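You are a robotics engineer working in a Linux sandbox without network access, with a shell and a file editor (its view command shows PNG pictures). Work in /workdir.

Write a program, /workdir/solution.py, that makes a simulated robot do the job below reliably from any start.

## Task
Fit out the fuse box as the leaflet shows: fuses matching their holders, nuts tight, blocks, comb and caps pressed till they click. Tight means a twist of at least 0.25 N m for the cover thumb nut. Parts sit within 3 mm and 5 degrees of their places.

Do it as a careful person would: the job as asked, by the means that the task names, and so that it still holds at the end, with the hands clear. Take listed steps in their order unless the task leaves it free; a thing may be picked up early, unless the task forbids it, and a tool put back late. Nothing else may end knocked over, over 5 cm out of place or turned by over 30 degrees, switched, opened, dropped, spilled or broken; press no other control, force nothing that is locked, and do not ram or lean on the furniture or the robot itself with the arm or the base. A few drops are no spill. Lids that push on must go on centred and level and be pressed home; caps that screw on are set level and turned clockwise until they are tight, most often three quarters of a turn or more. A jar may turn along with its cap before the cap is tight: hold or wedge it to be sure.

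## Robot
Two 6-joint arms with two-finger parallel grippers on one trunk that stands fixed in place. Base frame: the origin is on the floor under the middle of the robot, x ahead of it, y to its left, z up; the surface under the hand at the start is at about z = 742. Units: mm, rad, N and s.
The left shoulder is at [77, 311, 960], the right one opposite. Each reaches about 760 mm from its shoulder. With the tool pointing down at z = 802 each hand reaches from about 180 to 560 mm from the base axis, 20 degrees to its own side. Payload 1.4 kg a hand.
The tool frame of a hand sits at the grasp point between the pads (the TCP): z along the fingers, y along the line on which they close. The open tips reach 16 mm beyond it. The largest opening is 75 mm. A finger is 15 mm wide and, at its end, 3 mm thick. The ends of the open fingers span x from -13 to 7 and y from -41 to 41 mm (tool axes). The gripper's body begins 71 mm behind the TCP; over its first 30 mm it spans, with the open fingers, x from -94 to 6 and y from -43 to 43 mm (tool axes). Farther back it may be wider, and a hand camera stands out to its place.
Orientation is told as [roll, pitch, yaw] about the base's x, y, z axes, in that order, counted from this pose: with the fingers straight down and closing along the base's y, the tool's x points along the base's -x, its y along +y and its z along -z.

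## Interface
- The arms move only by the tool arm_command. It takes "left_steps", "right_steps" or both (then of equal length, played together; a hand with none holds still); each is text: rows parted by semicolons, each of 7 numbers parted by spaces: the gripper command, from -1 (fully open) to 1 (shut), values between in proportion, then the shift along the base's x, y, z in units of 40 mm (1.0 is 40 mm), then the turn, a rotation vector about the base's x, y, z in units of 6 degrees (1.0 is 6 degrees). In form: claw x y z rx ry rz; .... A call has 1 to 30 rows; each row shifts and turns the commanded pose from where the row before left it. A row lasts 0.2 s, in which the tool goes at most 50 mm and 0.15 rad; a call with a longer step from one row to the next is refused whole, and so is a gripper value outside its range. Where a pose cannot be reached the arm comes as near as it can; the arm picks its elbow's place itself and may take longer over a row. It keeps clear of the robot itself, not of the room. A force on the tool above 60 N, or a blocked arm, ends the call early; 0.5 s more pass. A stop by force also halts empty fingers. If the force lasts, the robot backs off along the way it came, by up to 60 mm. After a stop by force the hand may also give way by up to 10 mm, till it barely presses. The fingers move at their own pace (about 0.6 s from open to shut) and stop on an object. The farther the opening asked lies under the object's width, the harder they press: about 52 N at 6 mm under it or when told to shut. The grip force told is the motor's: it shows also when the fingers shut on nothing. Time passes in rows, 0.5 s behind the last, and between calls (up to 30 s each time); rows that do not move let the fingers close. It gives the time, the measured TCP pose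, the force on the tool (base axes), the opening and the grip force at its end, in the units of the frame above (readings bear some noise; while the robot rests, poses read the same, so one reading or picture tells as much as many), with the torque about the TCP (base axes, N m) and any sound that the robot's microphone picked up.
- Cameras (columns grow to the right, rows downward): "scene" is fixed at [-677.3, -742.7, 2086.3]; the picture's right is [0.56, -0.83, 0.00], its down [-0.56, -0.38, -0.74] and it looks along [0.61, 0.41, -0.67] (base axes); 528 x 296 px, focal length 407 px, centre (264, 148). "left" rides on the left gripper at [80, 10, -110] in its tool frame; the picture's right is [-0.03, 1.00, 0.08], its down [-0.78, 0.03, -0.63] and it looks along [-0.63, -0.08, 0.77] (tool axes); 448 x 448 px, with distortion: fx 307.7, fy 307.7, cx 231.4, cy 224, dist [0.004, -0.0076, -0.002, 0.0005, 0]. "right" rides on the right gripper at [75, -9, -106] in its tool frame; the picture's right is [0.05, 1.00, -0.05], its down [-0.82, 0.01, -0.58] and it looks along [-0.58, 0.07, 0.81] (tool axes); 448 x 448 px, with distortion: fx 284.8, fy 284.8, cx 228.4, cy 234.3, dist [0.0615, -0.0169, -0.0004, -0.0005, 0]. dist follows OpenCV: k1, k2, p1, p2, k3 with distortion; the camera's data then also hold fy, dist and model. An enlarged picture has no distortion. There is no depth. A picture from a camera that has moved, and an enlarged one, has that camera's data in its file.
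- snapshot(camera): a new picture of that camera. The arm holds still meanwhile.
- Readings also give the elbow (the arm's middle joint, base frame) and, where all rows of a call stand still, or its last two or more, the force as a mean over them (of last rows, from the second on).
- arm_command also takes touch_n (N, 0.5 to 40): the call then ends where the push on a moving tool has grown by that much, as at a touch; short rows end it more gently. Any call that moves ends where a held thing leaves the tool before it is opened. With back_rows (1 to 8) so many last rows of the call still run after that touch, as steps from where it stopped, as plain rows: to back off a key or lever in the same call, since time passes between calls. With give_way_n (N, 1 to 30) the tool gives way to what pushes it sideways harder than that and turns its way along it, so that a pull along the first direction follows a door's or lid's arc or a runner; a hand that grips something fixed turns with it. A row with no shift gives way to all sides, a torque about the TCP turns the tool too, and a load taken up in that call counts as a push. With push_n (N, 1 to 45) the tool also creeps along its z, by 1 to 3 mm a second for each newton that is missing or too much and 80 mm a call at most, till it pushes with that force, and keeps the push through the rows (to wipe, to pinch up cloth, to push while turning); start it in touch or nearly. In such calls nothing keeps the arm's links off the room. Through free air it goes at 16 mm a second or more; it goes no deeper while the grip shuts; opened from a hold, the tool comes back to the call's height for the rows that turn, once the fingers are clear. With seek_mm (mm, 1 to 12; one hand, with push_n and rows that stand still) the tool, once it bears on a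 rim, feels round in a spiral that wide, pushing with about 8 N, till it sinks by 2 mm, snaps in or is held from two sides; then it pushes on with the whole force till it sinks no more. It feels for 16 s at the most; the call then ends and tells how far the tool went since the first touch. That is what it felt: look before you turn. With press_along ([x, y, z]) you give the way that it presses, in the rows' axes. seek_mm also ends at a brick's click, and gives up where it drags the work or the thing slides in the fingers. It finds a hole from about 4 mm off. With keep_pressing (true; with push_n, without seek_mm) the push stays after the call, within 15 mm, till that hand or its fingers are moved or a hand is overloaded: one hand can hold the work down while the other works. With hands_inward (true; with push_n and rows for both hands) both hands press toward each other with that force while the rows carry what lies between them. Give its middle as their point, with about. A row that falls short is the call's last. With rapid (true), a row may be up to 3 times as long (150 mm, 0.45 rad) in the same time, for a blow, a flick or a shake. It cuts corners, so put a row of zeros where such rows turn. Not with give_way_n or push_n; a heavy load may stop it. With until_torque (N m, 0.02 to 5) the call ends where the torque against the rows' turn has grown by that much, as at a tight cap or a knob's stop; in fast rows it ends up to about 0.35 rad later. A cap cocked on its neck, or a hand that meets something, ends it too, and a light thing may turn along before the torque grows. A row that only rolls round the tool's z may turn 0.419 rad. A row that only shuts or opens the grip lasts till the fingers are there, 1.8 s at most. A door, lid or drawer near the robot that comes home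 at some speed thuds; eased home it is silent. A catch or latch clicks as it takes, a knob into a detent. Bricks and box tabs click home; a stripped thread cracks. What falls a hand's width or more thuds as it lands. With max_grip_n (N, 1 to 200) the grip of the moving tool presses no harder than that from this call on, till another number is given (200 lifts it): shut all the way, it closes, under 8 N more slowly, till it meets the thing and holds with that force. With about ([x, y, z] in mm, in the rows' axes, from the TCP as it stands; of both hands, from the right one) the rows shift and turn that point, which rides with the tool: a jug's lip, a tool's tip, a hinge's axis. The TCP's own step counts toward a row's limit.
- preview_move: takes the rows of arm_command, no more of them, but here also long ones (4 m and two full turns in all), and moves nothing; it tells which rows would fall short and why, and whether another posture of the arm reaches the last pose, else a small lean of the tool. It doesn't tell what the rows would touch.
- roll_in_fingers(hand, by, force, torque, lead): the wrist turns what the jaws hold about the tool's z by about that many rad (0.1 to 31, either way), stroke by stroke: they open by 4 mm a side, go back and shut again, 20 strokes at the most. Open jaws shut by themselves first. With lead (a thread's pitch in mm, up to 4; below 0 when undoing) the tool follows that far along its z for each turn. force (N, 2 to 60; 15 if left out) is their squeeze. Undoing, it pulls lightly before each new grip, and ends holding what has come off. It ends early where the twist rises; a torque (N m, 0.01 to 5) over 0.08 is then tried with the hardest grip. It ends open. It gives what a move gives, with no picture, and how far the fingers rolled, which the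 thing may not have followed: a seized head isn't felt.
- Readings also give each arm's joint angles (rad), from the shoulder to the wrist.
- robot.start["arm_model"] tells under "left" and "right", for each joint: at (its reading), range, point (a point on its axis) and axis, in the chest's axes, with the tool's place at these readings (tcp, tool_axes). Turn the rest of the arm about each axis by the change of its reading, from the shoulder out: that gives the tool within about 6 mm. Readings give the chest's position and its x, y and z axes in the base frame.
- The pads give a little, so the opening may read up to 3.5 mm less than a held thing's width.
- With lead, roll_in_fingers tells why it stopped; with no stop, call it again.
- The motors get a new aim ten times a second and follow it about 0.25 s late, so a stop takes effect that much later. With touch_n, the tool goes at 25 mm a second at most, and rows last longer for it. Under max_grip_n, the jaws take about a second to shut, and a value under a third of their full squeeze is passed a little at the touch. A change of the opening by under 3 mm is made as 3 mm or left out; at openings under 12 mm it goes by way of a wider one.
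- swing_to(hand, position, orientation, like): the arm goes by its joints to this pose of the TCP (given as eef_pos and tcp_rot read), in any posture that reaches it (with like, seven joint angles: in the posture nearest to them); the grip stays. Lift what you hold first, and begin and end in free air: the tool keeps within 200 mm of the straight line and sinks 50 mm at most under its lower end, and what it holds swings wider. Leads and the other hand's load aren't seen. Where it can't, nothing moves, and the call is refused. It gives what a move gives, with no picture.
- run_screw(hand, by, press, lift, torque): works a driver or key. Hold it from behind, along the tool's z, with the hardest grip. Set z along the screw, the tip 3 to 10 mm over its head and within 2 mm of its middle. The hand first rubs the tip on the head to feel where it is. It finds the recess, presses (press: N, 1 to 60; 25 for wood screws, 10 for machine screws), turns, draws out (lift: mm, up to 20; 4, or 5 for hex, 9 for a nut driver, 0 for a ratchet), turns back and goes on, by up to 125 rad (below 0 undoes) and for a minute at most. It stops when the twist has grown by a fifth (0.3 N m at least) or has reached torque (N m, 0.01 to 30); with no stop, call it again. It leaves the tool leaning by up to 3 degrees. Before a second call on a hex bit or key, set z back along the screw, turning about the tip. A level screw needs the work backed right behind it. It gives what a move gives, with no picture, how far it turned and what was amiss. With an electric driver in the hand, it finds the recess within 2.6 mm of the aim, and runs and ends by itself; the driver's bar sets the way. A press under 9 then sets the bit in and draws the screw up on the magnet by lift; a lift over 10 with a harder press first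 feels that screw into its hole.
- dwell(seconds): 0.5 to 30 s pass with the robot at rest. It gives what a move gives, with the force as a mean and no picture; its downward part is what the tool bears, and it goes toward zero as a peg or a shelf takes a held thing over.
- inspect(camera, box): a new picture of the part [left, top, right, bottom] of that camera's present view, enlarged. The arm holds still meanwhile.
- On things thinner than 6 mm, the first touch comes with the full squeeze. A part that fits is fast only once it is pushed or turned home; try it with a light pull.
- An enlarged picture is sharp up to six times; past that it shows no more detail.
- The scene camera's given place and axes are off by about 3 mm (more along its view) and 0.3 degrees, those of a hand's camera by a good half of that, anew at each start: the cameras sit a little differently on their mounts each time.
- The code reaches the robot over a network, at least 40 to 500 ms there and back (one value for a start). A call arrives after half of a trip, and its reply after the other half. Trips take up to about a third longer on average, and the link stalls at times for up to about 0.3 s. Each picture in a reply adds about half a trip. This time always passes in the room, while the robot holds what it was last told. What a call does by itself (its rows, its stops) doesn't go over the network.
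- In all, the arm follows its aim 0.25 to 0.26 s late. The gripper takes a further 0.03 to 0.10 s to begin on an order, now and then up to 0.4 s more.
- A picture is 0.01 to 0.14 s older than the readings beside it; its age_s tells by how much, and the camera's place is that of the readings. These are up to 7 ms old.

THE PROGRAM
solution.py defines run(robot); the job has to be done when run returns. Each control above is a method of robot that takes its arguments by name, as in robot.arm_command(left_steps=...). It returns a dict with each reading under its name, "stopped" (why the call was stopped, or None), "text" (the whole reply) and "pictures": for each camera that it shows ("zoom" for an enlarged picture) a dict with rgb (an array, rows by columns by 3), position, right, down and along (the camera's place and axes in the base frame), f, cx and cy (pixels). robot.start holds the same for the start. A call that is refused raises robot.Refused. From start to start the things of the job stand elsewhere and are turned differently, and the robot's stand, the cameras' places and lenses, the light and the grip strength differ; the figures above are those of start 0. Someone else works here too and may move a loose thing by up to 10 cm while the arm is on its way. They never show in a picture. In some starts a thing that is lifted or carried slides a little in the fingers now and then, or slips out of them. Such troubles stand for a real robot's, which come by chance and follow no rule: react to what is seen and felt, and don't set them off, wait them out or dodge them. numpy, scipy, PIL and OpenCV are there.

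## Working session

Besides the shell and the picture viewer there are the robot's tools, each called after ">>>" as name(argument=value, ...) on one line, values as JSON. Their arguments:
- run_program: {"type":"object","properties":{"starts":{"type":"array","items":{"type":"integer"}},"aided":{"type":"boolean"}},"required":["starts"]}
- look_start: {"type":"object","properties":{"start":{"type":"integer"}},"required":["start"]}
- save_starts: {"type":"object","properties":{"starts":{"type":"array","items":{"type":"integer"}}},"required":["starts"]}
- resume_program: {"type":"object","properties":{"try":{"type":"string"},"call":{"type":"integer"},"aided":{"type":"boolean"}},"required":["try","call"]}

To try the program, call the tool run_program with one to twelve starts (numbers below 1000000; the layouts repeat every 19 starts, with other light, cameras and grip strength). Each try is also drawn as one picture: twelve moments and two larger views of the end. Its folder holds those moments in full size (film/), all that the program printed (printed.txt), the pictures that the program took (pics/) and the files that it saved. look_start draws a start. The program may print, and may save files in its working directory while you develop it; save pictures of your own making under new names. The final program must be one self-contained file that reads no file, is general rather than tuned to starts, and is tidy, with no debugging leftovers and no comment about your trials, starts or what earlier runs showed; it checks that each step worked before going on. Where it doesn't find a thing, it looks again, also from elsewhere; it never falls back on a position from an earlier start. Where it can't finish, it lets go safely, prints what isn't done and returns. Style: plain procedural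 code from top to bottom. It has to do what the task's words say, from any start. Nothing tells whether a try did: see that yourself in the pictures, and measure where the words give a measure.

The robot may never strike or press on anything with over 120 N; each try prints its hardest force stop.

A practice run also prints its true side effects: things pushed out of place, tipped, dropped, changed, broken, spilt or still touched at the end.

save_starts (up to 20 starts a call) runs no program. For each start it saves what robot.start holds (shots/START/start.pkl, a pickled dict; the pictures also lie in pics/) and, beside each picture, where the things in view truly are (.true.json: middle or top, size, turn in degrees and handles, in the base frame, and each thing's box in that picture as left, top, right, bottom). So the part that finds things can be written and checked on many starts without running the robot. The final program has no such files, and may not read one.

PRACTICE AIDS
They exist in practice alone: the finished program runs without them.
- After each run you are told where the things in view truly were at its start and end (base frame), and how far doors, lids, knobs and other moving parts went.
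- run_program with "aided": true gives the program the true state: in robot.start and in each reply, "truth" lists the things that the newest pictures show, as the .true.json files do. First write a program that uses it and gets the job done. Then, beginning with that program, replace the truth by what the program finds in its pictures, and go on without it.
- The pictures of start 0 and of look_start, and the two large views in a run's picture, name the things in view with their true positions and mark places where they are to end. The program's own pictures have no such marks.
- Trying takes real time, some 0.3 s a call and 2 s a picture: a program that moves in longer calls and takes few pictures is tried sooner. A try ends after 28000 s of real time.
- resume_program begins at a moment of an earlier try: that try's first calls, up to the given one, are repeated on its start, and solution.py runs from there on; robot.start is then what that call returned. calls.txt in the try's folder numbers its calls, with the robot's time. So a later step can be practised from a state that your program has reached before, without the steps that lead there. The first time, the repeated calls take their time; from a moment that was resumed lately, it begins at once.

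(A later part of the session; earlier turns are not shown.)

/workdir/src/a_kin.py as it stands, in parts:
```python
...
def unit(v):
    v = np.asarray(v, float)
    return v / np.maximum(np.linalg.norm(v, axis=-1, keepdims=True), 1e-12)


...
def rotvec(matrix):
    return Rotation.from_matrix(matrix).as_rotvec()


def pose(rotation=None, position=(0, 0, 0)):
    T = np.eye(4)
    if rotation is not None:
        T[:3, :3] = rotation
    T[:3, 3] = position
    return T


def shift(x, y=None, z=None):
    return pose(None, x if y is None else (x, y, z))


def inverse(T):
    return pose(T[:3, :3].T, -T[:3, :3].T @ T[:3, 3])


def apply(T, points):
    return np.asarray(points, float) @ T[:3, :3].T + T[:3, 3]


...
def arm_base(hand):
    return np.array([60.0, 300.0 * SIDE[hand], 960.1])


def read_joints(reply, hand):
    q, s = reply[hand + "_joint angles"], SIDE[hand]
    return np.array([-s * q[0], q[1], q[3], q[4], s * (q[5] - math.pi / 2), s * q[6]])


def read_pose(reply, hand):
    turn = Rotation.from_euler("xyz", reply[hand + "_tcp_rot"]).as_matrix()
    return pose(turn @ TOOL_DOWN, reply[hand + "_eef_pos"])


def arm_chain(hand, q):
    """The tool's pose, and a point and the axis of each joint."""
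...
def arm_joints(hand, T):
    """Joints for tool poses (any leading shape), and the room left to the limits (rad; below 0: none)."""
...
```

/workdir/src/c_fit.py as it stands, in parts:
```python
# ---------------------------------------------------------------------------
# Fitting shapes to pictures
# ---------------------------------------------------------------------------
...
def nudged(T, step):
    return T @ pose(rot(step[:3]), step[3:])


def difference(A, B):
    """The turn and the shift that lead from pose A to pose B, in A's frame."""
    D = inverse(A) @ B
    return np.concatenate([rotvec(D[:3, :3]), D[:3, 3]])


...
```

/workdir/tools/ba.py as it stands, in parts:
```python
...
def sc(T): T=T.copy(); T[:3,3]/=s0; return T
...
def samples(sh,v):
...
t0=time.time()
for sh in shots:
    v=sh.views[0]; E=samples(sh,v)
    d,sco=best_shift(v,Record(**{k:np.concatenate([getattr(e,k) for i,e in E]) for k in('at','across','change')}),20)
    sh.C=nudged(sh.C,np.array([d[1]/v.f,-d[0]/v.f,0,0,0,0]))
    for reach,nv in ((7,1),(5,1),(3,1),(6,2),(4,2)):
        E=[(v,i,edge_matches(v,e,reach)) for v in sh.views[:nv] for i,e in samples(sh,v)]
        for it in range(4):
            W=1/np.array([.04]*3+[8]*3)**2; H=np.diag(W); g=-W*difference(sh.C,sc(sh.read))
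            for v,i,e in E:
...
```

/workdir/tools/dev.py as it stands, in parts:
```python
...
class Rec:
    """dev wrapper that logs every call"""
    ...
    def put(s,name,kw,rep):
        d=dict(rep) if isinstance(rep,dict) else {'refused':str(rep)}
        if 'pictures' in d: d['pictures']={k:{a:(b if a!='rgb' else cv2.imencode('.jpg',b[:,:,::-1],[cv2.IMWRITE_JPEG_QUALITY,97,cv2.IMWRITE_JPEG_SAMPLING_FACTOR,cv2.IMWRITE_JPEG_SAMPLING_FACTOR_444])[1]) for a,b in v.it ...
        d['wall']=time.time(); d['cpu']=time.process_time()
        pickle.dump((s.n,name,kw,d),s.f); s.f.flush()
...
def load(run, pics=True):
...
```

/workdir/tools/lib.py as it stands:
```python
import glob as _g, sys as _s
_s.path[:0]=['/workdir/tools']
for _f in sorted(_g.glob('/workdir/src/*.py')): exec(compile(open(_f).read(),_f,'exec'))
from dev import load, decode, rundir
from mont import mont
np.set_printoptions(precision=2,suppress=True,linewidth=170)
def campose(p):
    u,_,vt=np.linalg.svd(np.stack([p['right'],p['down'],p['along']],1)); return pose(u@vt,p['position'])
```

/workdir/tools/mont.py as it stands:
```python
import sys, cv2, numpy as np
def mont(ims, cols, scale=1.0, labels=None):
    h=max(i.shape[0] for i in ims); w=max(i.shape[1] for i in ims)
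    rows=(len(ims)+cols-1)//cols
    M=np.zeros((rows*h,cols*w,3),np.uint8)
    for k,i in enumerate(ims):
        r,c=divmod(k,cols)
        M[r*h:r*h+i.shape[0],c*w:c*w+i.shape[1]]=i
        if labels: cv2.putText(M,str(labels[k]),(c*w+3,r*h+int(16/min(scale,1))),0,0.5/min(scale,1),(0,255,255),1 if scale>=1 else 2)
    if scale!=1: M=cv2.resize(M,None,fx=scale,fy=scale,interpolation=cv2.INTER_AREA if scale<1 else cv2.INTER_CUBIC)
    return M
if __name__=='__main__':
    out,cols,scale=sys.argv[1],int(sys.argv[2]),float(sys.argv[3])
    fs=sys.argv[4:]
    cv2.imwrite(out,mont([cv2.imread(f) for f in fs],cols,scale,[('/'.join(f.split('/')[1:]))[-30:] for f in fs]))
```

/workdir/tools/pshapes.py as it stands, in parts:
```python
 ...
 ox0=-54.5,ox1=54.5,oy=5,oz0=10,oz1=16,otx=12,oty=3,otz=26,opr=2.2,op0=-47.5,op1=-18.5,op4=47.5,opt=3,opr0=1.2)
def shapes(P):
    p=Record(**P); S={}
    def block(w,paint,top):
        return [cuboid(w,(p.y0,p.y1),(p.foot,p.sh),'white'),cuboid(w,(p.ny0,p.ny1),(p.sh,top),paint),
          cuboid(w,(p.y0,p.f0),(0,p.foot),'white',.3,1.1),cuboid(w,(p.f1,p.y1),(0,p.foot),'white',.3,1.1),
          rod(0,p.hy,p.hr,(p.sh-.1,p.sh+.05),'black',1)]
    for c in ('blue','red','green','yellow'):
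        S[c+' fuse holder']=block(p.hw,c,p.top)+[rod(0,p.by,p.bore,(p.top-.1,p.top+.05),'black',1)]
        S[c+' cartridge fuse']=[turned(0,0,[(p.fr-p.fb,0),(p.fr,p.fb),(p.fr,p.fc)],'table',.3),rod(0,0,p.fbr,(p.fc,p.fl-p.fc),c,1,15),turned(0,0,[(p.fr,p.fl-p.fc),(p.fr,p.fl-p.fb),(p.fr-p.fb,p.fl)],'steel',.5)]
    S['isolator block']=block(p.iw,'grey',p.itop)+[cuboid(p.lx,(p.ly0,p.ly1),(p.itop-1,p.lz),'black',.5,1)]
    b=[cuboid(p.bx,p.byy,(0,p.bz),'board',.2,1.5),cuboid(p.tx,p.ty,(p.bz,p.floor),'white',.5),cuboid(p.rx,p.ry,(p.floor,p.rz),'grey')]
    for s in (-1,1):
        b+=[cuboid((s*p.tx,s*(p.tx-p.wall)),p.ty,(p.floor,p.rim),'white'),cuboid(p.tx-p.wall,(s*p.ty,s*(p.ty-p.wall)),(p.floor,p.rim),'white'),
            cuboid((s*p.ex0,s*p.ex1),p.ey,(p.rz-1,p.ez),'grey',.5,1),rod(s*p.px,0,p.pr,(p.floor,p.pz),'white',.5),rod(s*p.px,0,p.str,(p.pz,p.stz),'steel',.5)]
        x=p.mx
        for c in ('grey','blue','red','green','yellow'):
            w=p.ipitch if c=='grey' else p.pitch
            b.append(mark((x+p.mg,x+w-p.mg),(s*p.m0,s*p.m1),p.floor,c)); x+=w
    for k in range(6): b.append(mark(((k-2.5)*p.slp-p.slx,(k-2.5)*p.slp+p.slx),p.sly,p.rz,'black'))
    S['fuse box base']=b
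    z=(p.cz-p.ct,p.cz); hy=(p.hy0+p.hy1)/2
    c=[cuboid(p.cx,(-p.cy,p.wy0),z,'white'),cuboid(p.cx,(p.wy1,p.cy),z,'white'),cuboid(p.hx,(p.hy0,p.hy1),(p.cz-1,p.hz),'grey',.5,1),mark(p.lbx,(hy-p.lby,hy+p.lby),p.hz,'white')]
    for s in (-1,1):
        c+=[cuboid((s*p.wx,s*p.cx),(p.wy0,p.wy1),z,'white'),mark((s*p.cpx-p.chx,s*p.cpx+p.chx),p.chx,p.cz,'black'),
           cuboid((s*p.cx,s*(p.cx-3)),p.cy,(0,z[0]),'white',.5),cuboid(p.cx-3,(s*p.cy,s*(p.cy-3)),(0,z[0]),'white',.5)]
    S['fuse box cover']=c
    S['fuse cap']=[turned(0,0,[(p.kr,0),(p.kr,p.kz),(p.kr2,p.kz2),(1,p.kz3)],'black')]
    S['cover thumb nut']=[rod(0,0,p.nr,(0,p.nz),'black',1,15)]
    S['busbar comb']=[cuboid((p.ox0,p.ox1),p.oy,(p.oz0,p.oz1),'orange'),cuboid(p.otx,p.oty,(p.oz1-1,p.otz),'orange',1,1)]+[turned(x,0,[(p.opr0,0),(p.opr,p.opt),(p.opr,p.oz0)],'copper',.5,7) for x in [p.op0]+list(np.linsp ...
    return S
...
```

View /workdir/v/a.png

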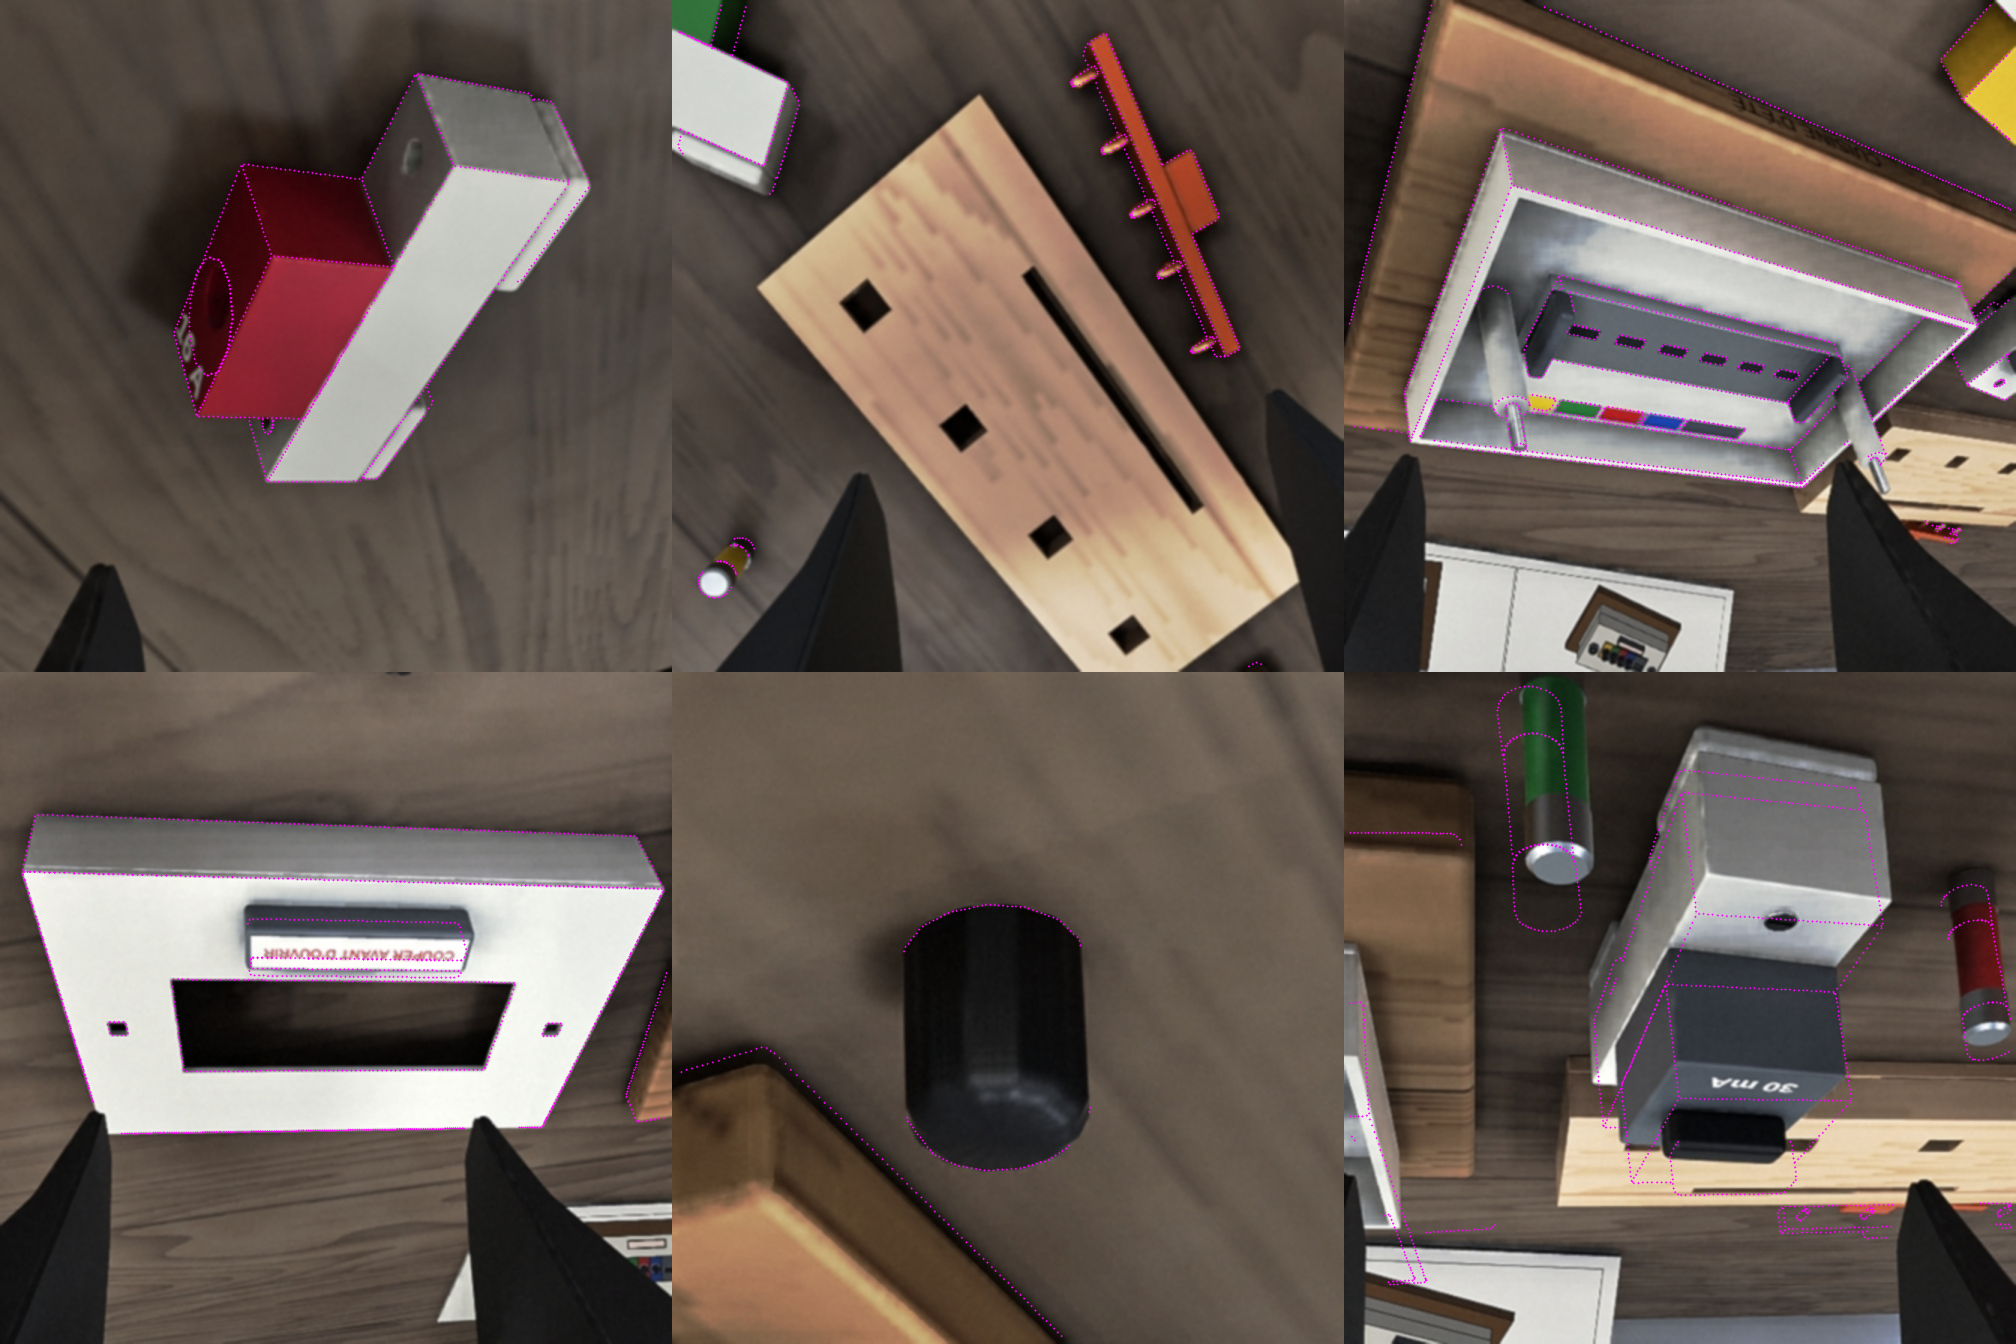

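```bash
cd /workdir/tools && cat > kin1.py <<'E'
from lib import *
import pickle
shots,things,P,X=pickle.load(open('/workdir/v/ba.pkl','rb')); s0=1.031
def twist_cols(h,q,C):
    T,pts,ax=arm_chain(h,q); R=C[:3,:3]; c=C[:3,3]
    tw=lambda a,p:np.r_[R.T@a,R.T@np.cross(a,c-p)]
    tl=lambda a:np.r_[0,0,0,R.T@a]
    J=[tw(a,p) for a,p in zip(ax,pts)]
    masses=[(1.3,(pts[1]+pts[2])/2,1),(1.0,(pts[2]+pts[3])/2,2),(.46,pts[4]+ax[4]*50,3),(.35,apply(T,[-44,0,-160]),4),(.7,apply(T,[-40,0,-90]),5)]
    tau=[sum(m*9.81e-3*np.cross(p-pts[j],-EZ)@ax[j] for m,p,k in masses if k>=j) for j in range(6)]
    F={}
    for j in range(6):
        F[f'off{j}']=J[j]*DEG; F[f'gain{j}']=J[j]*DEG*(q[j]-[0,.5,1.4,1,0,0][j]); F[f'flex{j}']=J[j]*DEG*tau[j]; F[f'play{j}']=J[j]*DEG*np.tanh(tau[j]/.02)
        F[f'sq{j}']=J[j]*DEG*(q[j]-[0,.5,1.4,1,0,0][j])**2
    for k in range(3):
        F[f'camr{k}']=np.eye(6)[k]*DEG*.1; F[f'camt{k}']=np.eye(6)[3+k]
        F[f'baser{k}']=tw(np.eye(3)[k],pts[0])*DEG; F[f'baset{k}']=tl(np.eye(3)[k])*3
        F[f'len{k}']=tl(unit(pts[k+2]-pts[k+1])); F[f'toolr{k}']=tw(T[:3,k],T[:3,3])*DEG; F[f'toolt{k}']=tl(T[:3,k])*3
        F[f'worldr{k}']=tw(np.eye(3)[k],T[:3,3])*DEG
    return F
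if __name__=='__main__':
  for h in HANDS:
    sh=[s for s in shots if s.h==h]; Y=[];Fs=[];Ws=[]
    for s in sh:
        C=s.C.copy(); C[:3,3]*=s0; Y.append(difference(s.read,C)); Fs.append(twist_cols(h,s.q,s.read))
        cov=np.linalg.inv(s.H+1e-6*np.eye(6))*4+np.diag([.001]*3+[.3]*3)**2; Ws.append(np.linalg.cholesky(np.linalg.inv(cov)).T)
    Y=np.array(Y); Ws=np.array(Ws)
    for groups in (['off','cam'],['off','cam','flex'],['off','cam','gain'],['off','cam','play'],['off','cam','base'],['off','cam','tool'],['off','cam','len'],['off','cam','flex','play'],['off','cam','tool','flex','play'],['off','cam','tool','flex','play','base','len','gain']):
        ks=[k for g in groups for k in Fs[0] if k.startswith(g)]
        A=np.array([[F[k] for k in ks] for F in Fs]).transpose(0,2,1); w=np.ones(len(Y))
        WA=Ws@A; WY=(Ws@Y[...,None])[...,0]
        for it in range(20):
            x=np.linalg.solve(np.einsum('n,nij,nik->jk',w,WA,WA)+np.eye(len(ks))/4,np.einsum('n,nij,ni->j',w,WA,WY)); e=np.sqrt(((WY-WA@x)**2).mean(1)); w=1/(1+(e/1.5)**2)**1.5
        r=Y-A@x
        print(h,groups,np.median(e).round(2),np.median(np.abs(r),0)*[57,57,57,1,1,1])
        if len(groups)>3 or len(groups)==2: print('    ',' '.join(f'{k}={v:.2f}' for k,v in zip(ks,x) if abs(v)>.02))
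    print(e)
    for s,a in zip(sh,A): s.pred=nudged(s.read,a@x)
  pickle.dump({s.n:s.pred for s in shots},open('/workdir/v/pred.pkl','wb'))
E
python3 kin1.py >/dev/null
python3 - <<'E'
s=open('ba.py').read()
s=s.replace("for sh in shots:\n    v=sh.views[0]; E=samples(sh,v)","pred=pickle.load(open('/workdir/v/pred.pkl','rb'))\nfor sh in shots:\n    sh.C=sc(pred[sh.n]); v=sh.views[0]; E=samples(sh,v)").replace("'change')}),20)","'change')}),3)").replace("sc(sh.read))","sc(pred[sh.n]))").replace("[.04]*3+[8]*3","[.01]*3+[3]*3").replace("((7,1),(5,1),","((4,1),")
open('ba.py','w').write(s)
s=open('pshapes.py').read()
s=s.replace("def shapes","""P0.update(y0=-42.5,y1=47.5,foot=5.7,sh=29.8,ny0=-19.5,ny1=24.5,f0=-18,f1=18,hy=39.5,lx=13,by=6.5,bore=5.6,rim=44.5,floor=23,rz=30.3,ez=42,px=85,pz=72,mx=-62.4,pitch=22.1,ipitch=36.4,mg=.8,slx=6,cz=30.7,wx=63,cpx=85,hx=36,hy0=-50,hy1=-36,lbx=34.5,lby=5.5,oz0=9,oz1=15,oty=5,opr=1.8)
def shapes""")
open('pshapes.py','w').write(s)
E
python3 ba.py | tail -7|head -4; python3 kin1.py
```

```text
2 0.23505031703015788 24.457507133483887
hw=10.54 iw=17.68 y0=-42.61 y1=47.50 foot=5.75 sh=29.74 ny0=-19.43 ny1=24.35 top=53.82 itop=53.23 f0=-16.00 f1=20.52 hy=39.44 hr=2.67 sy=-32.00? sr=3.00? lx=12.76 ly0=0.35 ly1=8.70 lz=62.53 bore=5.64 by=2.82 bx=124.62 byy=89.74 bz=19.54 tx=102.17 ty=62.08 wall=3.20 rim=44.42 floor=22.81 rx=66.21 ry=17.38 rz=30.05 ex0=62.61 ex1=68.67 ey=17.12 ez=41.77 px=85.10 pr=5.99 pz=72.04 str=2.27 stz=88.79 m0=47.71 m1=56.42 mx=-62.76 pitch=22.14 ipitch=36.62 mg=1.12 slx=5.98 sly=2.45 slp=20.00 cx=101.99 cy=61.98 cz=30.76 ct=0.01 wx=62.85 wy0=-23.07 wy1=22.75 cpx=84.91 chx=3.25 hx=36.79 hy0=-53.29 hy1=-38.41 hz=45.27 lbx=35.02 lby=6.10 fr=4.89 fl=36.78 fc=8.47 fb=-0.18 fbr=4.75 kr=9.40 kz=17.59 kr2=7.95 kz2=20.00 kz3=21.00?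 nr=12.14 nz=13.66 nh=2.80? ox0=-54.90 ox1=54.50 oy=4.58 oz0=8.55 oz1=14.44 otx=11.99 oty=4.78 otz=25.74 opr=1.07 op0=-48.12 op1=-19.29 op4=46.95 opt=2.98? opr0=1.04
[0.15 0.18 0.41 0.21 0.29 0.41 0.27 0.4  0.58 0.38 0.51 0.51 0.25 0.27 0.35 0.32 0.35 0.45 0.49 0.44 0.42 0.56 0.3  0.31 0.2  0.24 0.31 0.15 0.19 0.15 0.17 0.09 0.15
 0.12 0.12 0.12 0.09 0.19 0.16 0.23 0.13 0.23 0.22 0.2  0.48 0.43 0.43 0.51 0.26 0.42 0.29 0.31 0.25 0.1 ]
left ['off', 'cam'] 2.5 [0.14 0.1  0.14 1.12 0.67 0.7 ]
     off0=-0.24 off1=0.82 off2=-1.16 off3=1.51 off4=1.22 camr0=1.89 camt0=0.83 camr1=-0.87 camt1=-0.68 camr2=-0.89 camt2=1.95
left ['off', 'cam', 'flex'] 2.14 [0.11 0.1  0.14 0.87 0.73 0.87]
left ['off', 'cam', 'gain'] 1.98 [0.16 0.16 0.21 0.9  0.72 0.45]
left ['off', 'cam', 'play'] 2.58 [0.15 0.1  0.1  0.73 0.88 0.63]
left ['off', 'cam', 'base'] 1.41 [0.14 0.12 0.12 0.38 0.43 0.38]
left ['off', 'cam', 'tool'] 2.52 [0.13 0.1  0.14 1.14 0.67 0.69]
left ['off', 'cam', 'len'] 2.13 [0.17 0.12 0.14 0.56 0.44 0.71]
left ['off', 'cam', 'flex', 'play'] 1.91 [0.11 0.1  0.09 0.87 0.71 0.74]
     off0=-0.23 off1=0.39 off2=-0.36 off3=1.37 off4=1.26 off5=0.03 camr0=1.78 camt0=0.87 camr1=-0.18 camt1=-1.12 camr2=-0.38 camt2=2.08 flex2=-0.13 flex3=0.67 flex4=-1.06 play1=0.39 play2=-0.36 play3=0.06 play4=0.34 play5=-0.02
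left ['off', 'cam', 'tool', 'flex', 'play'] 1.97 [0.12 0.1  0.1  0.89 0.71 0.75]
     off0=-0.22 off1=0.37 off2=-0.34 off3=1.37 off4=1.27 camr0=0.08 camt0=0.07 camr1=0.05 camt1=-0.22 camr2=-0.04 camt2=0.21 toolt0=-0.09 toolr1=0.19 toolt1=0.24 toolr2=-0.05 toolt2=0.79 flex2=-0.14 flex3=0.68 flex4=-1.10 play1=0.37 play2=-0.34 play3=0.06 play4=0.34 play5=-0.04
left ['off', 'cam', 'tool', 'flex', 'play', 'base', 'len', 'gain'] 0.75 [0.04 0.08 0.05 0.35 0.21 0.35]
     off0=-0.14 off1=0.17 off2=-0.17 off3=1.23 off4=1.10 off5=0.06 camt0=0.17 camr1=0.03 camr2=-0.02 camt2=0.11 toolr0=0.05 toolt0=-0.27 toolr1=0.14 toolt1=0.20 toolr2=-0.11 toolt2=0.41 flex1=0.05 flex2=-0.04 flex3=0.76 flex4=-0.47 play1=0.17 play2=-0.17 play3=0.07 play4=0.08 play5=0.06 baser0=-0.04 baset0=1.40 baser1=-0.70 baset1=-0.33 baser2=-0.14 baset2=-0.89 len0=0.30 len1=-0.85 len2=-0.08 gain0=0.09 gain1=0.13 gain2=0.27 gain3=0.41 gain4=-0.50
[1.94 0.73 0.52 1.72 0.47 1.5  1.02 0.51 0.35 0.93 0.85 0.61 0.62 0.76 0.13 1.04 0.88 0.77 0.69 1.18 0.53 0.45 1.17 0.74 0.65 1.66]
right ['off', 'cam'] 4.47 [0.18 0.12 0.19 2.21 1.05 1.12]
     off0=0.28 off1=1.00 off2=-1.50 off3=1.99 off4=-1.20 off5=1.92 camr0=0.59 camt0=1.19 camr1=0.37 camt1=1.71 camr2=-0.26 camt2=3.02
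right ['off', 'cam', 'flex'] 3.76 [0.15 0.15 0.09 1.68 1.03 1.17]
right ['off', 'cam', 'gain'] 3.09 [0.25 0.24 0.3  1.53 1.07 0.79]
right ['off', 'cam', 'play'] 3.96 [0.14 0.13 0.17 2.21 1.04 1.19]
right ['off', 'cam', 'base'] 1.49 [0.16 0.13 0.11 0.44 0.69 0.39]
right ['off', 'cam', 'tool'] 4.49 [0.18 0.11 0.2  2.16 1.06 1.18]
right ['off', 'cam', 'len'] 4.13 [0.14 0.1  0.17 0.77 1.35 0.93]
right ['off', 'cam', 'flex', 'play'] 3.62 [0.16 0.15 0.11 1.74 1.02 1.15]
     off0=0.17 off1=0.58 off2=-0.95 off3=1.71 off4=-1.16 off5=2.06 camr0=-0.91 camt0=1.24 camr1=-0.09 camt1=1.42 camr2=-0.89 camt2=2.96 flex2=0.05 flex3=0.85 flex4=0.13 play1=0.58 play2=-0.95 play4=0.04 play5=-0.11
right ['off', 'cam', 'tool', 'flex', 'play'] 3.6 [0.16 0.15 0.12 1.71 1.04 1.16]
     off0=0.17 off1=0.57 off2=-0.95 off3=1.72 off4=-1.16 off5=1.02 camr0=-0.05 camt0=0.08 camr1=0.09 camt1=0.13 camr2=-0.12 camt2=0.32 toolr0=0.07 toolt0=-0.92 toolr1=-0.11 toolt1=0.22 toolr2=-1.08 toolt2=0.35 flex2=0.05 flex3=0.87 flex4=0.15 play1=0.57 play2=-0.95 play4=0.04 play5=-0.11
right ['off', 'cam', 'tool', 'flex', 'play', 'base', 'len', 'gain'] 0.92 [0.04 0.06 0.05 0.31 0.18 0.27]
     off0=0.22 off1=-0.10 off2=0.35 off3=1.35 off4=-1.21 off5=0.87 camt0=0.08 camr1=0.06 camt1=0.24 camr2=-0.11 camt2=0.08 toolr0=0.04 toolt0=-0.92 toolt1=0.14 toolr2=-0.91 toolt2=-0.20 flex1=0.07 flex3=0.24 flex4=-0.45 flex5=0.03 play1=-0.10 play2=0.35 play3=0.11 play4=0.07 play5=0.03 baser0=0.29 baset0=2.48 baser1=-0.94 baset1=0.54 baser2=0.22 baset2=-1.02 len0=1.03 len1=0.17 len2=0.13 gain0=0.10 gain1=-0.32 gain2=-0.26 gain3=-0.32 gain4=-0.65 gain5=0.04
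[0.76 0.68 0.84 0.34 0.96 0.4  0.43 1.19 0.38 0.78 0.51 1.82 0.91 1.44 0.46 0.94 0.99 0.25 0.62 1.07 1.11 1.3  1.35 1.63 1.09 1.56 0.9  1.06]
```

```bash
cd /workdir/tools && python3 - <<'E'
from lib import *
import json,pickle,collections
from scipy.optimize import linprog
D=collections.defaultdict(dict)
for i in range(39):
    for t in json.load(open(f'/workdir/shots/{i}/pics/000_scene.true.json'))['things']:
        n=' '.join(t['name'].split()[-2:])
        for k in range(3): D[n,k][i%19]=t['size'][k]
keys=list(D); A=[];b=[]
for j,k in enumerate(keys):
    for i,v in D[k].items():
        r=np.zeros(len(keys)+19); r[j]=1; r[len(keys)+i]=1; A+=[r,-r]; b+=[np.log(v+.52),-np.log(v-.52)]
bounds=[(None,None)]*len(r); bounds[keys.index(('box cover',0))]=(np.log(204),)*2
for j,k in enumerate(keys):
    c=np.zeros(len(r)); c[j]=1; lo=linprog(c,A,b,bounds=bounds); hi=linprog(-c,A,b,bounds=bounds); print(k,np.exp([lo.fun,-hi.fun]),end='; ')
sc=np.exp((lo.x+hi.x)[len(keys):]/2); print(); print(sc.round(3).tolist())
for l in range(19):
    T={}
    for i in (l,l+19):
        for t in json.load(open(f'/workdir/shots/{i}/pics/000_scene.true.json'))['things']: T[t['name']]=t
    print(l,[(T[n]['centre'][:2],T[n]['yaw']) for n in ('fuse box base','fuse rack') if n in T],end='; ')
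# mean picture of the fingers on tool planes
acc={}
for i in range(39):
    d=pickle.load(open(f'/workdir/shots/{i}/start.pkl','rb'))
    for h in HANDS:
        p=d['pictures'][h]; M=inverse(campose(p))@read_pose(d,h); K=np.array([[p['f'],0,p['cx']-.5],[0,p['f'],p['cy']-.5],[0,0,1]])
        y,z=np.meshgrid(np.arange(-75,75,.125),np.arange(30,-75,-.125))
        P=np.stack([y*0+6.5,y,z],-1).reshape(-1,3)
        u=cv2.projectPoints(apply(M,P[:,:]),np.zeros(3),np.zeros(3),K,p['dist'])[0].reshape(y.shape+(2,)).astype(np.float32) if 0 else None
        v=apply(M,P); a=v[:,:2]/v[:,2:]; r2=(a*a).sum(1,keepdims=True); u=(a*(1+p['dist'][0]*r2+p['dist'][1]*r2*r2)*p['f']+K[:2,2]).reshape(y.shape+(2,)).astype(np.float32)
        acc.setdefault(h,[]).append(cv2.remap(p['rgb'].mean(2).astype(np.float32),u[...,0],u[...,1],1))
ims=[]
for h in HANDS:
    m=np.mean(acc[h],0); im=cv2.cvtColor(np.clip(m*2.2,0,255).astype(np.uint8),cv2.COLOR_GRAY2BGR)
    for yy in range(-70,75,5):
        for zz in range(25,-75,-5): cv2.circle(im,((yy+75)*8,(30-zz)*8),2 if yy%20==0 and zz%20==0 else 1,(0,0,255) if zz==0 or yy==0 else (0,255,0),-1)
    ims.append(im)
cv2.imwrite('/workdir/v/a.png',np.hstack([ims[0][:,40:400],ims[0][:,800:1160],ims[1][:,40:400],ims[1][:,800:1160]]))
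E
```

```text
('cartridge fuse', 0) [10.2  10.39]; ('cartridge fuse', 1) [10.2  10.39]; ('cartridge fuse', 2) [37.79 38.06]; ('box cover', 0) [204. 204.]; ('box cover', 1) [123.77 124.36]; ('box cover', 2) [45.29 45.67]; ('fuse holder', 0) [21.53 21.75]; ('fuse holder', 1) [89.85 90.29]; ('fuse holder', 2) [53.88 54.13]; ('fuse cap', 0) [18.89 19.08]; ('fuse cap', 1) [18.89 19.08]; ('fuse cap', 2) [20.94 21.26]; ('isolator block', 0) [35.56 35.75]; ('isolator block', 1) [89.85 90.29]; ('isolator block', 2) [62.86 63.06]; ('busbar comb', 0) [108.87 109.08]; ('busbar comb', 1) [ 9.97 10.09]; ('busbar comb', 2) [25.85 26.1 ]; ('thumb nut', 0) [24.92 25.15]; ('thumb nut', 1) [24.92 25.15]; ('thumb nut', 2) [13.92 14.11]; ('box base', 0) [249.72 250.68]; ('box base', 1) [179.9  180.43]; ('box base', 2) [89.07 89.77]; ('fuse rack', 0) [199.25 200.55]; ('fuse rack', 1) [89.57 90.8 ]; ('fuse rack', 2) [19.92 20.37]; 
[1.029, 1.071, 1.008, 1.025, 0.96, 0.986, 0.997, 0.937, 0.94, 1.05, 0.938, 0.941, 1.027, 0.977, 1.007, 1.012, 0.965, 0.944, 0.959]
0 []; 1 []; 2 [([511.0, 121.0], -86.0), ([564.0, 395.0], -86.0)]; 3 [([599.0, 124.0], -84.0)]; 4 []; 5 []; 6 [([538.0, 53.0], -87.0)]; 7 [([506.0, -34.0], -114.0)]; 8 [([532.0, -6.0], -108.0)]; 9 []; 10 []; 11 [([511.0, -8.0], -85.0), ([519.0, 252.0], -91.0)]; 12 [([537.0, -16.0], -88.0)]; 13 [([511.0, 65.0], -92.0), ([622.0, 344.0], -76.0)]; 14 []; 15 []; 16 []; 17 []; 18 []; 
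```

View /workdir/v/a.png

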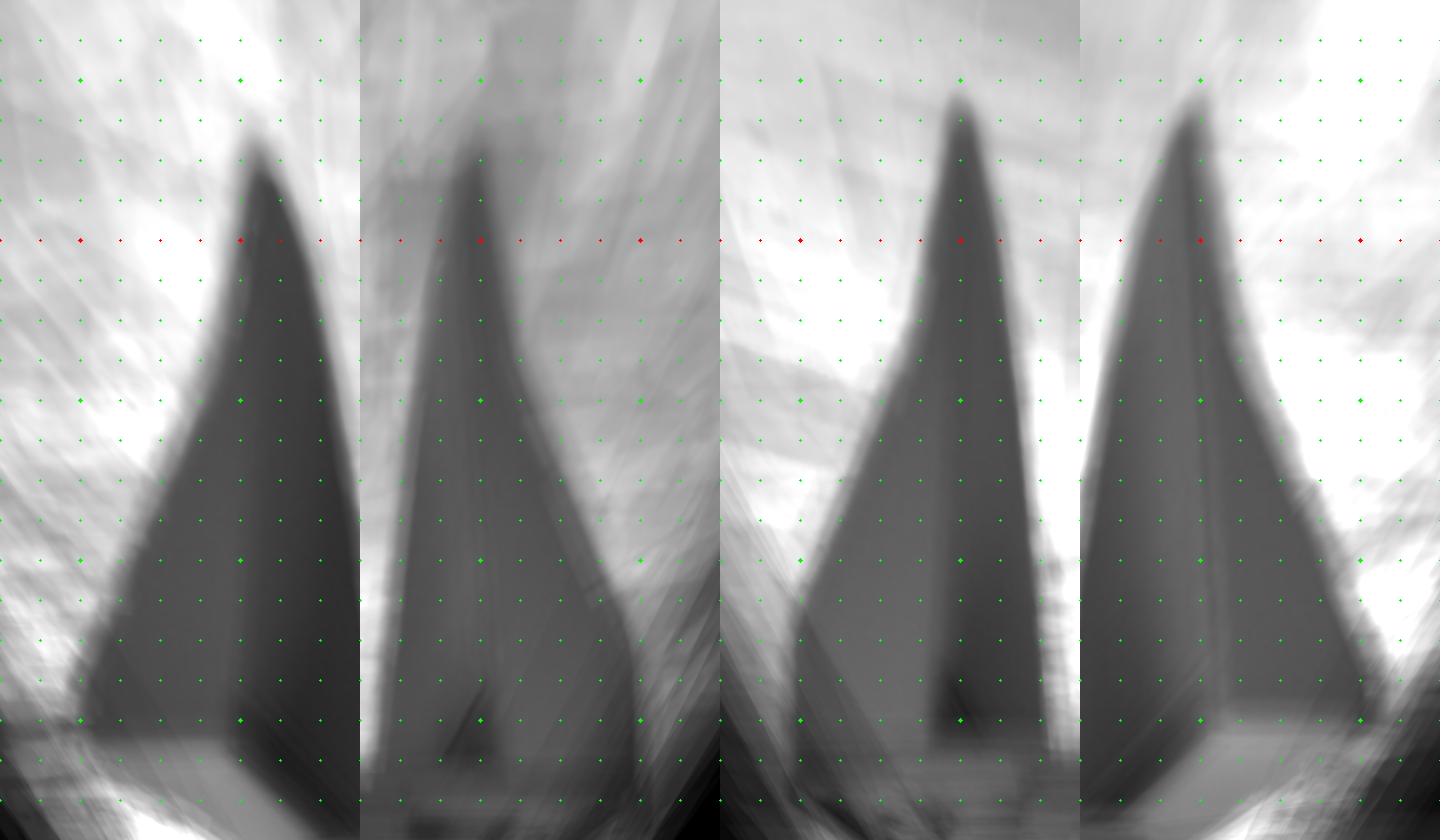

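```bash
cd /workdir/tools
python3 - <<'E'
from lib import *
L=load(7,False); cmd=None; D=[];Tq=[]
for n,name,kw,r in L:
    if name=='swing_to' and kw['hand']=='right': cmd=pose(Rotation.from_euler('xyz',kw['orientation']).as_matrix()@TOOL_DOWN,kw['position'])
    if name=='arm_command':
        cmd=shift(40*np.array([float(x) for x in kw['right_steps'].split(';')[0].split()[1:4]]))@cmd
        T=read_pose(r,'right'); q=read_joints(r,'right'); F,pts,ax=arm_chain('right',q)
        tau=np.cross(ax,F[:3,3]-pts)@r['right_contact_force']/1000+ax@r['right_ft_torque']
        d=(arm_joints('right',cmd)[0]-q)*1000
        if n>40 and n%6==0 or n<30 and n%2: print(n,d.round(1),tau,q[2])
L=load(5,False)
for h in HANDS:
  D=[];Tq=[];N=[]
  for (n,name,kw,r),nx in zip(L,L[1:]):
    if name=='swing_to' and nx[1]=='dwell' and kw['hand']==h:
        r=nx[3]; cmd=pose(Rotation.from_euler('xyz',kw['orientation']).as_matrix()@TOOL_DOWN,kw['position'])
        q=read_joints(r,h); F,pts,ax=arm_chain(h,q); N.append(difference(F,read_pose(r,h)))
        Tq.append(np.cross(ax,F[:3,3]-pts)@r[h+'_contact_force']/1000+ax@r[h+'_ft_torque']); D.append(arm_joints(h,cmd)[0]-q)
  D=np.array(D);Tq=np.array(Tq); k=-(D*Tq).sum(0)/(D*D).sum(0)
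  print(h,'K',k,'res',(Tq+k*D).std(0),'lag',np.percentile(np.abs(D),[25,50,90],axis=0)*1000,np.mean(N,0)*[1e3,1e3,1e3,1,1,1],np.std(N,0)*[1e3,1e3,1e3,1,1,1],sep='\n')
E
```

```text
9 [-1.6  2.1  0.6 -0.  -1.8 -3.3] [ 0.31  0.56  0.98  0.53  0.09 -0.  ] 1.464
19 [ -3.6   9.1 -10.4   7.    0.2  -7.3] [ 0.05  0.32  0.64  0.38 -0.    0.06] 1.475
left
K
[ 27.32 -20.    59.36 -39.74   9.49   1.18]
res
[0.25 0.22 0.38 0.4  0.09 0.08]
lag
[[0.98 4.62 2.42 1.94 2.4  2.25]
 [1.54 6.9  4.55 3.34 3.9  4.7 ]
 [3.31 9.74 9.11 7.   6.59 7.66]]
[-0.1  -0.28  0.04  0.    0.03 -0.07]
[1.21 1.16 0.99 0.29 0.3  0.27]
right
K
[  0.8  -20.27  73.48 -37.95   1.59   3.35]
res
[0.25 0.2  0.37 0.36 0.08 0.07]
lag
[[ 0.93  3.97  1.36  1.99  0.82  1.63]
 [ 1.66  5.57  4.18  3.86  2.6   4.49]
 [ 3.67 10.82  9.04  7.47  5.37  7.23]]
[-0.05 -0.17  0.29 -0.07 -0.02  0.14]
[1.2  0.99 1.05 0.18 0.29 0.27]
```

```bash
cd /workdir/tools && python3 - <<'E'
from lib import *
L=load(7,False); cmd=None; k=0; pq=None
for n,name,kw,r in L:
    if name=='swing_to' and kw['hand']=='right': cmd=pose(Rotation.from_euler('xyz',kw['orientation']).as_matrix()@TOOL_DOWN,kw['position'])
    if name=='arm_command':
        cmd=shift(40*np.array([float(x) for x in kw['right_steps'].split(';')[0].split()[1:4]]))@cmd
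        q=read_joints(r,'right'); qc=arm_joints('right',cmd)[0]
        if n>44:
            k+=1
            if k%3==0: print(n,((qc-pq)*1000).round(1),((qc-q)*1000).round(1),q[2],r['right_contact_force'])
        pq=qc
E
```

```text
49 [0. 0. 0. 0. 0. 0.] [ -2.9  13.1 -19.1  11.7  -4.4  -2.4] 0.562 [-6.0, -3.3, -1.2]
55 [ -1.   13.3 -26.2  12.9   0.2   0.9] [-3.9  5.7 -3.9  2.  -2.8  0.5] 0.475 [-2.6, -0.7, -0.3]
61 [ -1.   22.1 -44.3  22.1   0.2   0.9] [-4.7 -0.8  9.4 -3.  -0.2  1.3] 0.353 [-2.1, -1.2, 0.2]
67 [  1.  -23.2  46.4 -23.2  -0.2  -0.9] [ 1.3  0.8  7.6 -4.7 -3.   2.2] 0.279 [-0.5, -0.5, 0.0]
73 [  1.  -17.5  34.8 -17.3  -0.2  -0.9] [  0.2 -22.4  33.5 -20.4  -2.6  -0.6] 0.408 [1.8, 2.4, 0.3]
79 [  1.  -12.1  23.8 -11.6  -0.2  -1. ] [  3.1 -17.7  20.  -13.6  -3.2  -1.4] 0.501 [3.3, 0.4, 0.0]
85 [  1.6   6.8 -13.4   6.6  -0.3  -1.6] [ 4.4  2.4 -0.3 -3.5 -4.  -5.6] 0.517 [-1.9, -0.8, -0.9]
91 [  1.6   8.1 -16.    7.9  -0.3  -1.6] [ 2.3 -2.7 14.7 -5.3 -5.  -5.5] 0.457 [-1.6, -2.1, -1.1]
97 [  1.6  10.5 -20.8  10.3  -0.3  -1.6] [ 3.2  4.9  0.  -0.2 -4.  -7.3] 0.415 [-2.2, -1.6, -0.1]
103 [-1.6 -8.7 17.2 -8.5  0.3  1.6] [  2.3 -11.7   8.7  -8.3  -5.   -2.5] 0.463 [2.2, 0.8, 0.2]
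109 [-1.6 -7.2 14.1 -6.9  0.3  1.6] [ 0.4 -6.6  1.7 -6.5 -4.   2.4] 0.515 [1.4, 1.5, 0.8]
115 [ 0.   2.  -7.9  5.9  0.   0. ] [ 1.1 -3.  -8.   2.7 -4.4  0.6] 0.543 [-0.5, -0.2, -0.2]
121 [ 0.   2.4 -8.8  6.3  0.   0. ] [-0.9  0.8  6.6 -1.8 -3.4  0.6] 0.503 [-2.3, -1.1, 0.4]
127 [ 0.   3.  -9.9  6.9  0.   0. ] [-0.9  0.2 10.1 -4.6 -3.4  0.6] 0.471 [-2.0, -2.4, -0.1]
133 [ 0.  -3.   9.9 -6.9  0.   0. ] [-0.9 -2.8 -4.9 -0.6 -3.4  0.6] 0.496 [2.4, 1.2, 0.4]
139 [ 0.  -2.4  8.8 -6.3  0.   0. ] [-0.9 -4.6 -1.6 -3.1 -4.4  0.6] 0.52 [2.5, 0.9, -0.9]
145 [ 0.  -2.   7.9 -5.9  0.   0. ] [ 1.1 -5.9 -0.1 -2.3 -4.4  0.6] 0.543 [2.5, 1.1, 0.2]
```

```bash
cd /workdir && cat > solution.py <<'E'
import sys; sys.path[:0]=['/workdir/tools']
from lib import *
from dev import Rec
def run(robot):
    robot=Rec(robot)
    r=robot.start
    X={h:inverse(read_pose(r,h))@campose(r['pictures'][h]) for h in HANDS}
    cmd={}
    def swing(h,T):
        e=Rotation.from_matrix(T[:3,:3]@TOOL_DOWN).as_euler('xyz'); cmd[h]=T
        return robot.swing_to(hand=h,position=T[:3,3].tolist(),orientation=e.tolist())
    def send(h,Ts):
        rows=[]
        for T in Ts:
            rows.append('-1 '+' '.join(f'{v:.5f}' for v in np.r_[(T[:3,3]-cmd[h][:3,3])/40,rotvec(T[:3,:3]@cmd[h][:3,:3].T)/(6*DEG)])); cmd[h]=T
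        for k in range(0,len(rows),30):
            r=robot.arm_command(**{h+'_steps':';'.join(rows[k:k+30])})
            if r['stopped'] or 'reach' in r['text']: print(r['stopped'],[k for k in r['text'].split('\n') if 'reach' in k])
        return r
    def go(h,T,still=2):
        a,b=arm_joints(h,cmd[h])[0],arm_joints(h,T)[0]
        for n in range(2,90):
            Ts=[arm_chain(h,a+(b-a)*t)[0] for t in np.linspace(0,1,n+1)]
            D=np.array([difference(A,B) for A,B in zip(Ts,Ts[1:])])
            if np.linalg.norm(D[:,:3],axis=1).max()<.145 and np.linalg.norm(D[:,3:],axis=1).max()<45: break
        return send(h,Ts[1:]+[T]*still)
    home={h:pose(rot(EZ*1.2*SIDE[h])@TOOL_DOWN,(150,540*SIDE[h],1020)) for h in HANDS}
    for h in HANDS: swing(h,home[h])
    for h in HANDS:
      for x,y,roll in ((330,500,-30),(540,530,-100),(720,480,-60),(720,230,0),(720,0,60),(540,-20,100),(520,270,50),(330,230,0),(330,-10,-50)):
        c=np.array([x,y*SIDE[h],740.]); d=c-arm_base(h); a=math.atan2(d[1],d[0]); best=None
        for pitch in range(-10,60,5):
          for lean in range(-30,31,10):
            R=rot(EZ*a)@rot(EY*-pitch*DEG)@rot(EX*lean*DEG)@rot(EZ*roll*DEG*SIDE[h])@TOOL_DOWN
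            ray=X[h][:3,:3]@unit([0,-0.33,1]); T=pose(R,c-R@(X[h][:3,3]+ray*370))
            if arm_joints(h,T)[1]<0.12 or T[2,3]<900 or np.hypot(*(T[:3,3]-arm_base(h))[:2])<220: continue
            cost=(R@ray)[2]+1e-4*lean**2
            if best is None or cost<best[0]: best=(cost,T)
        go(h,best[1])
        for b in ([0,0,448,448],[0,0,256,256],[192,0,448,256]): robot.inspect(camera=h,box=b)
      if h=='left': go(h,home[h])
    rng=np.random.default_rng(1)
    for k in range(6):
        T=pose(rot(EZ*rng.uniform(-1,1))@rot(EY*-0.3)@TOOL_DOWN,(450,-100,900)+rng.uniform(-20,20,3))
        go(h,shift(0,0,30)@T,0)
        r=go(h,T); q=arm_joints(h,T)[0]
        if k%2:
            send(h,[arm_chain(h,q+np.array([1,1,-1,1,1,1])*s*1e-3)[0] for s in (14,-11,8,-6,4,-2,0,0)])
            send(h,[T]*3)
        else:
            for it in range(4): r=send(h,[nudged(cmd[h],0.6*difference(read_pose(r,h),T))]*2)
        robot.put('target',{},{'T':T})
E
```

```text
(no output)
```

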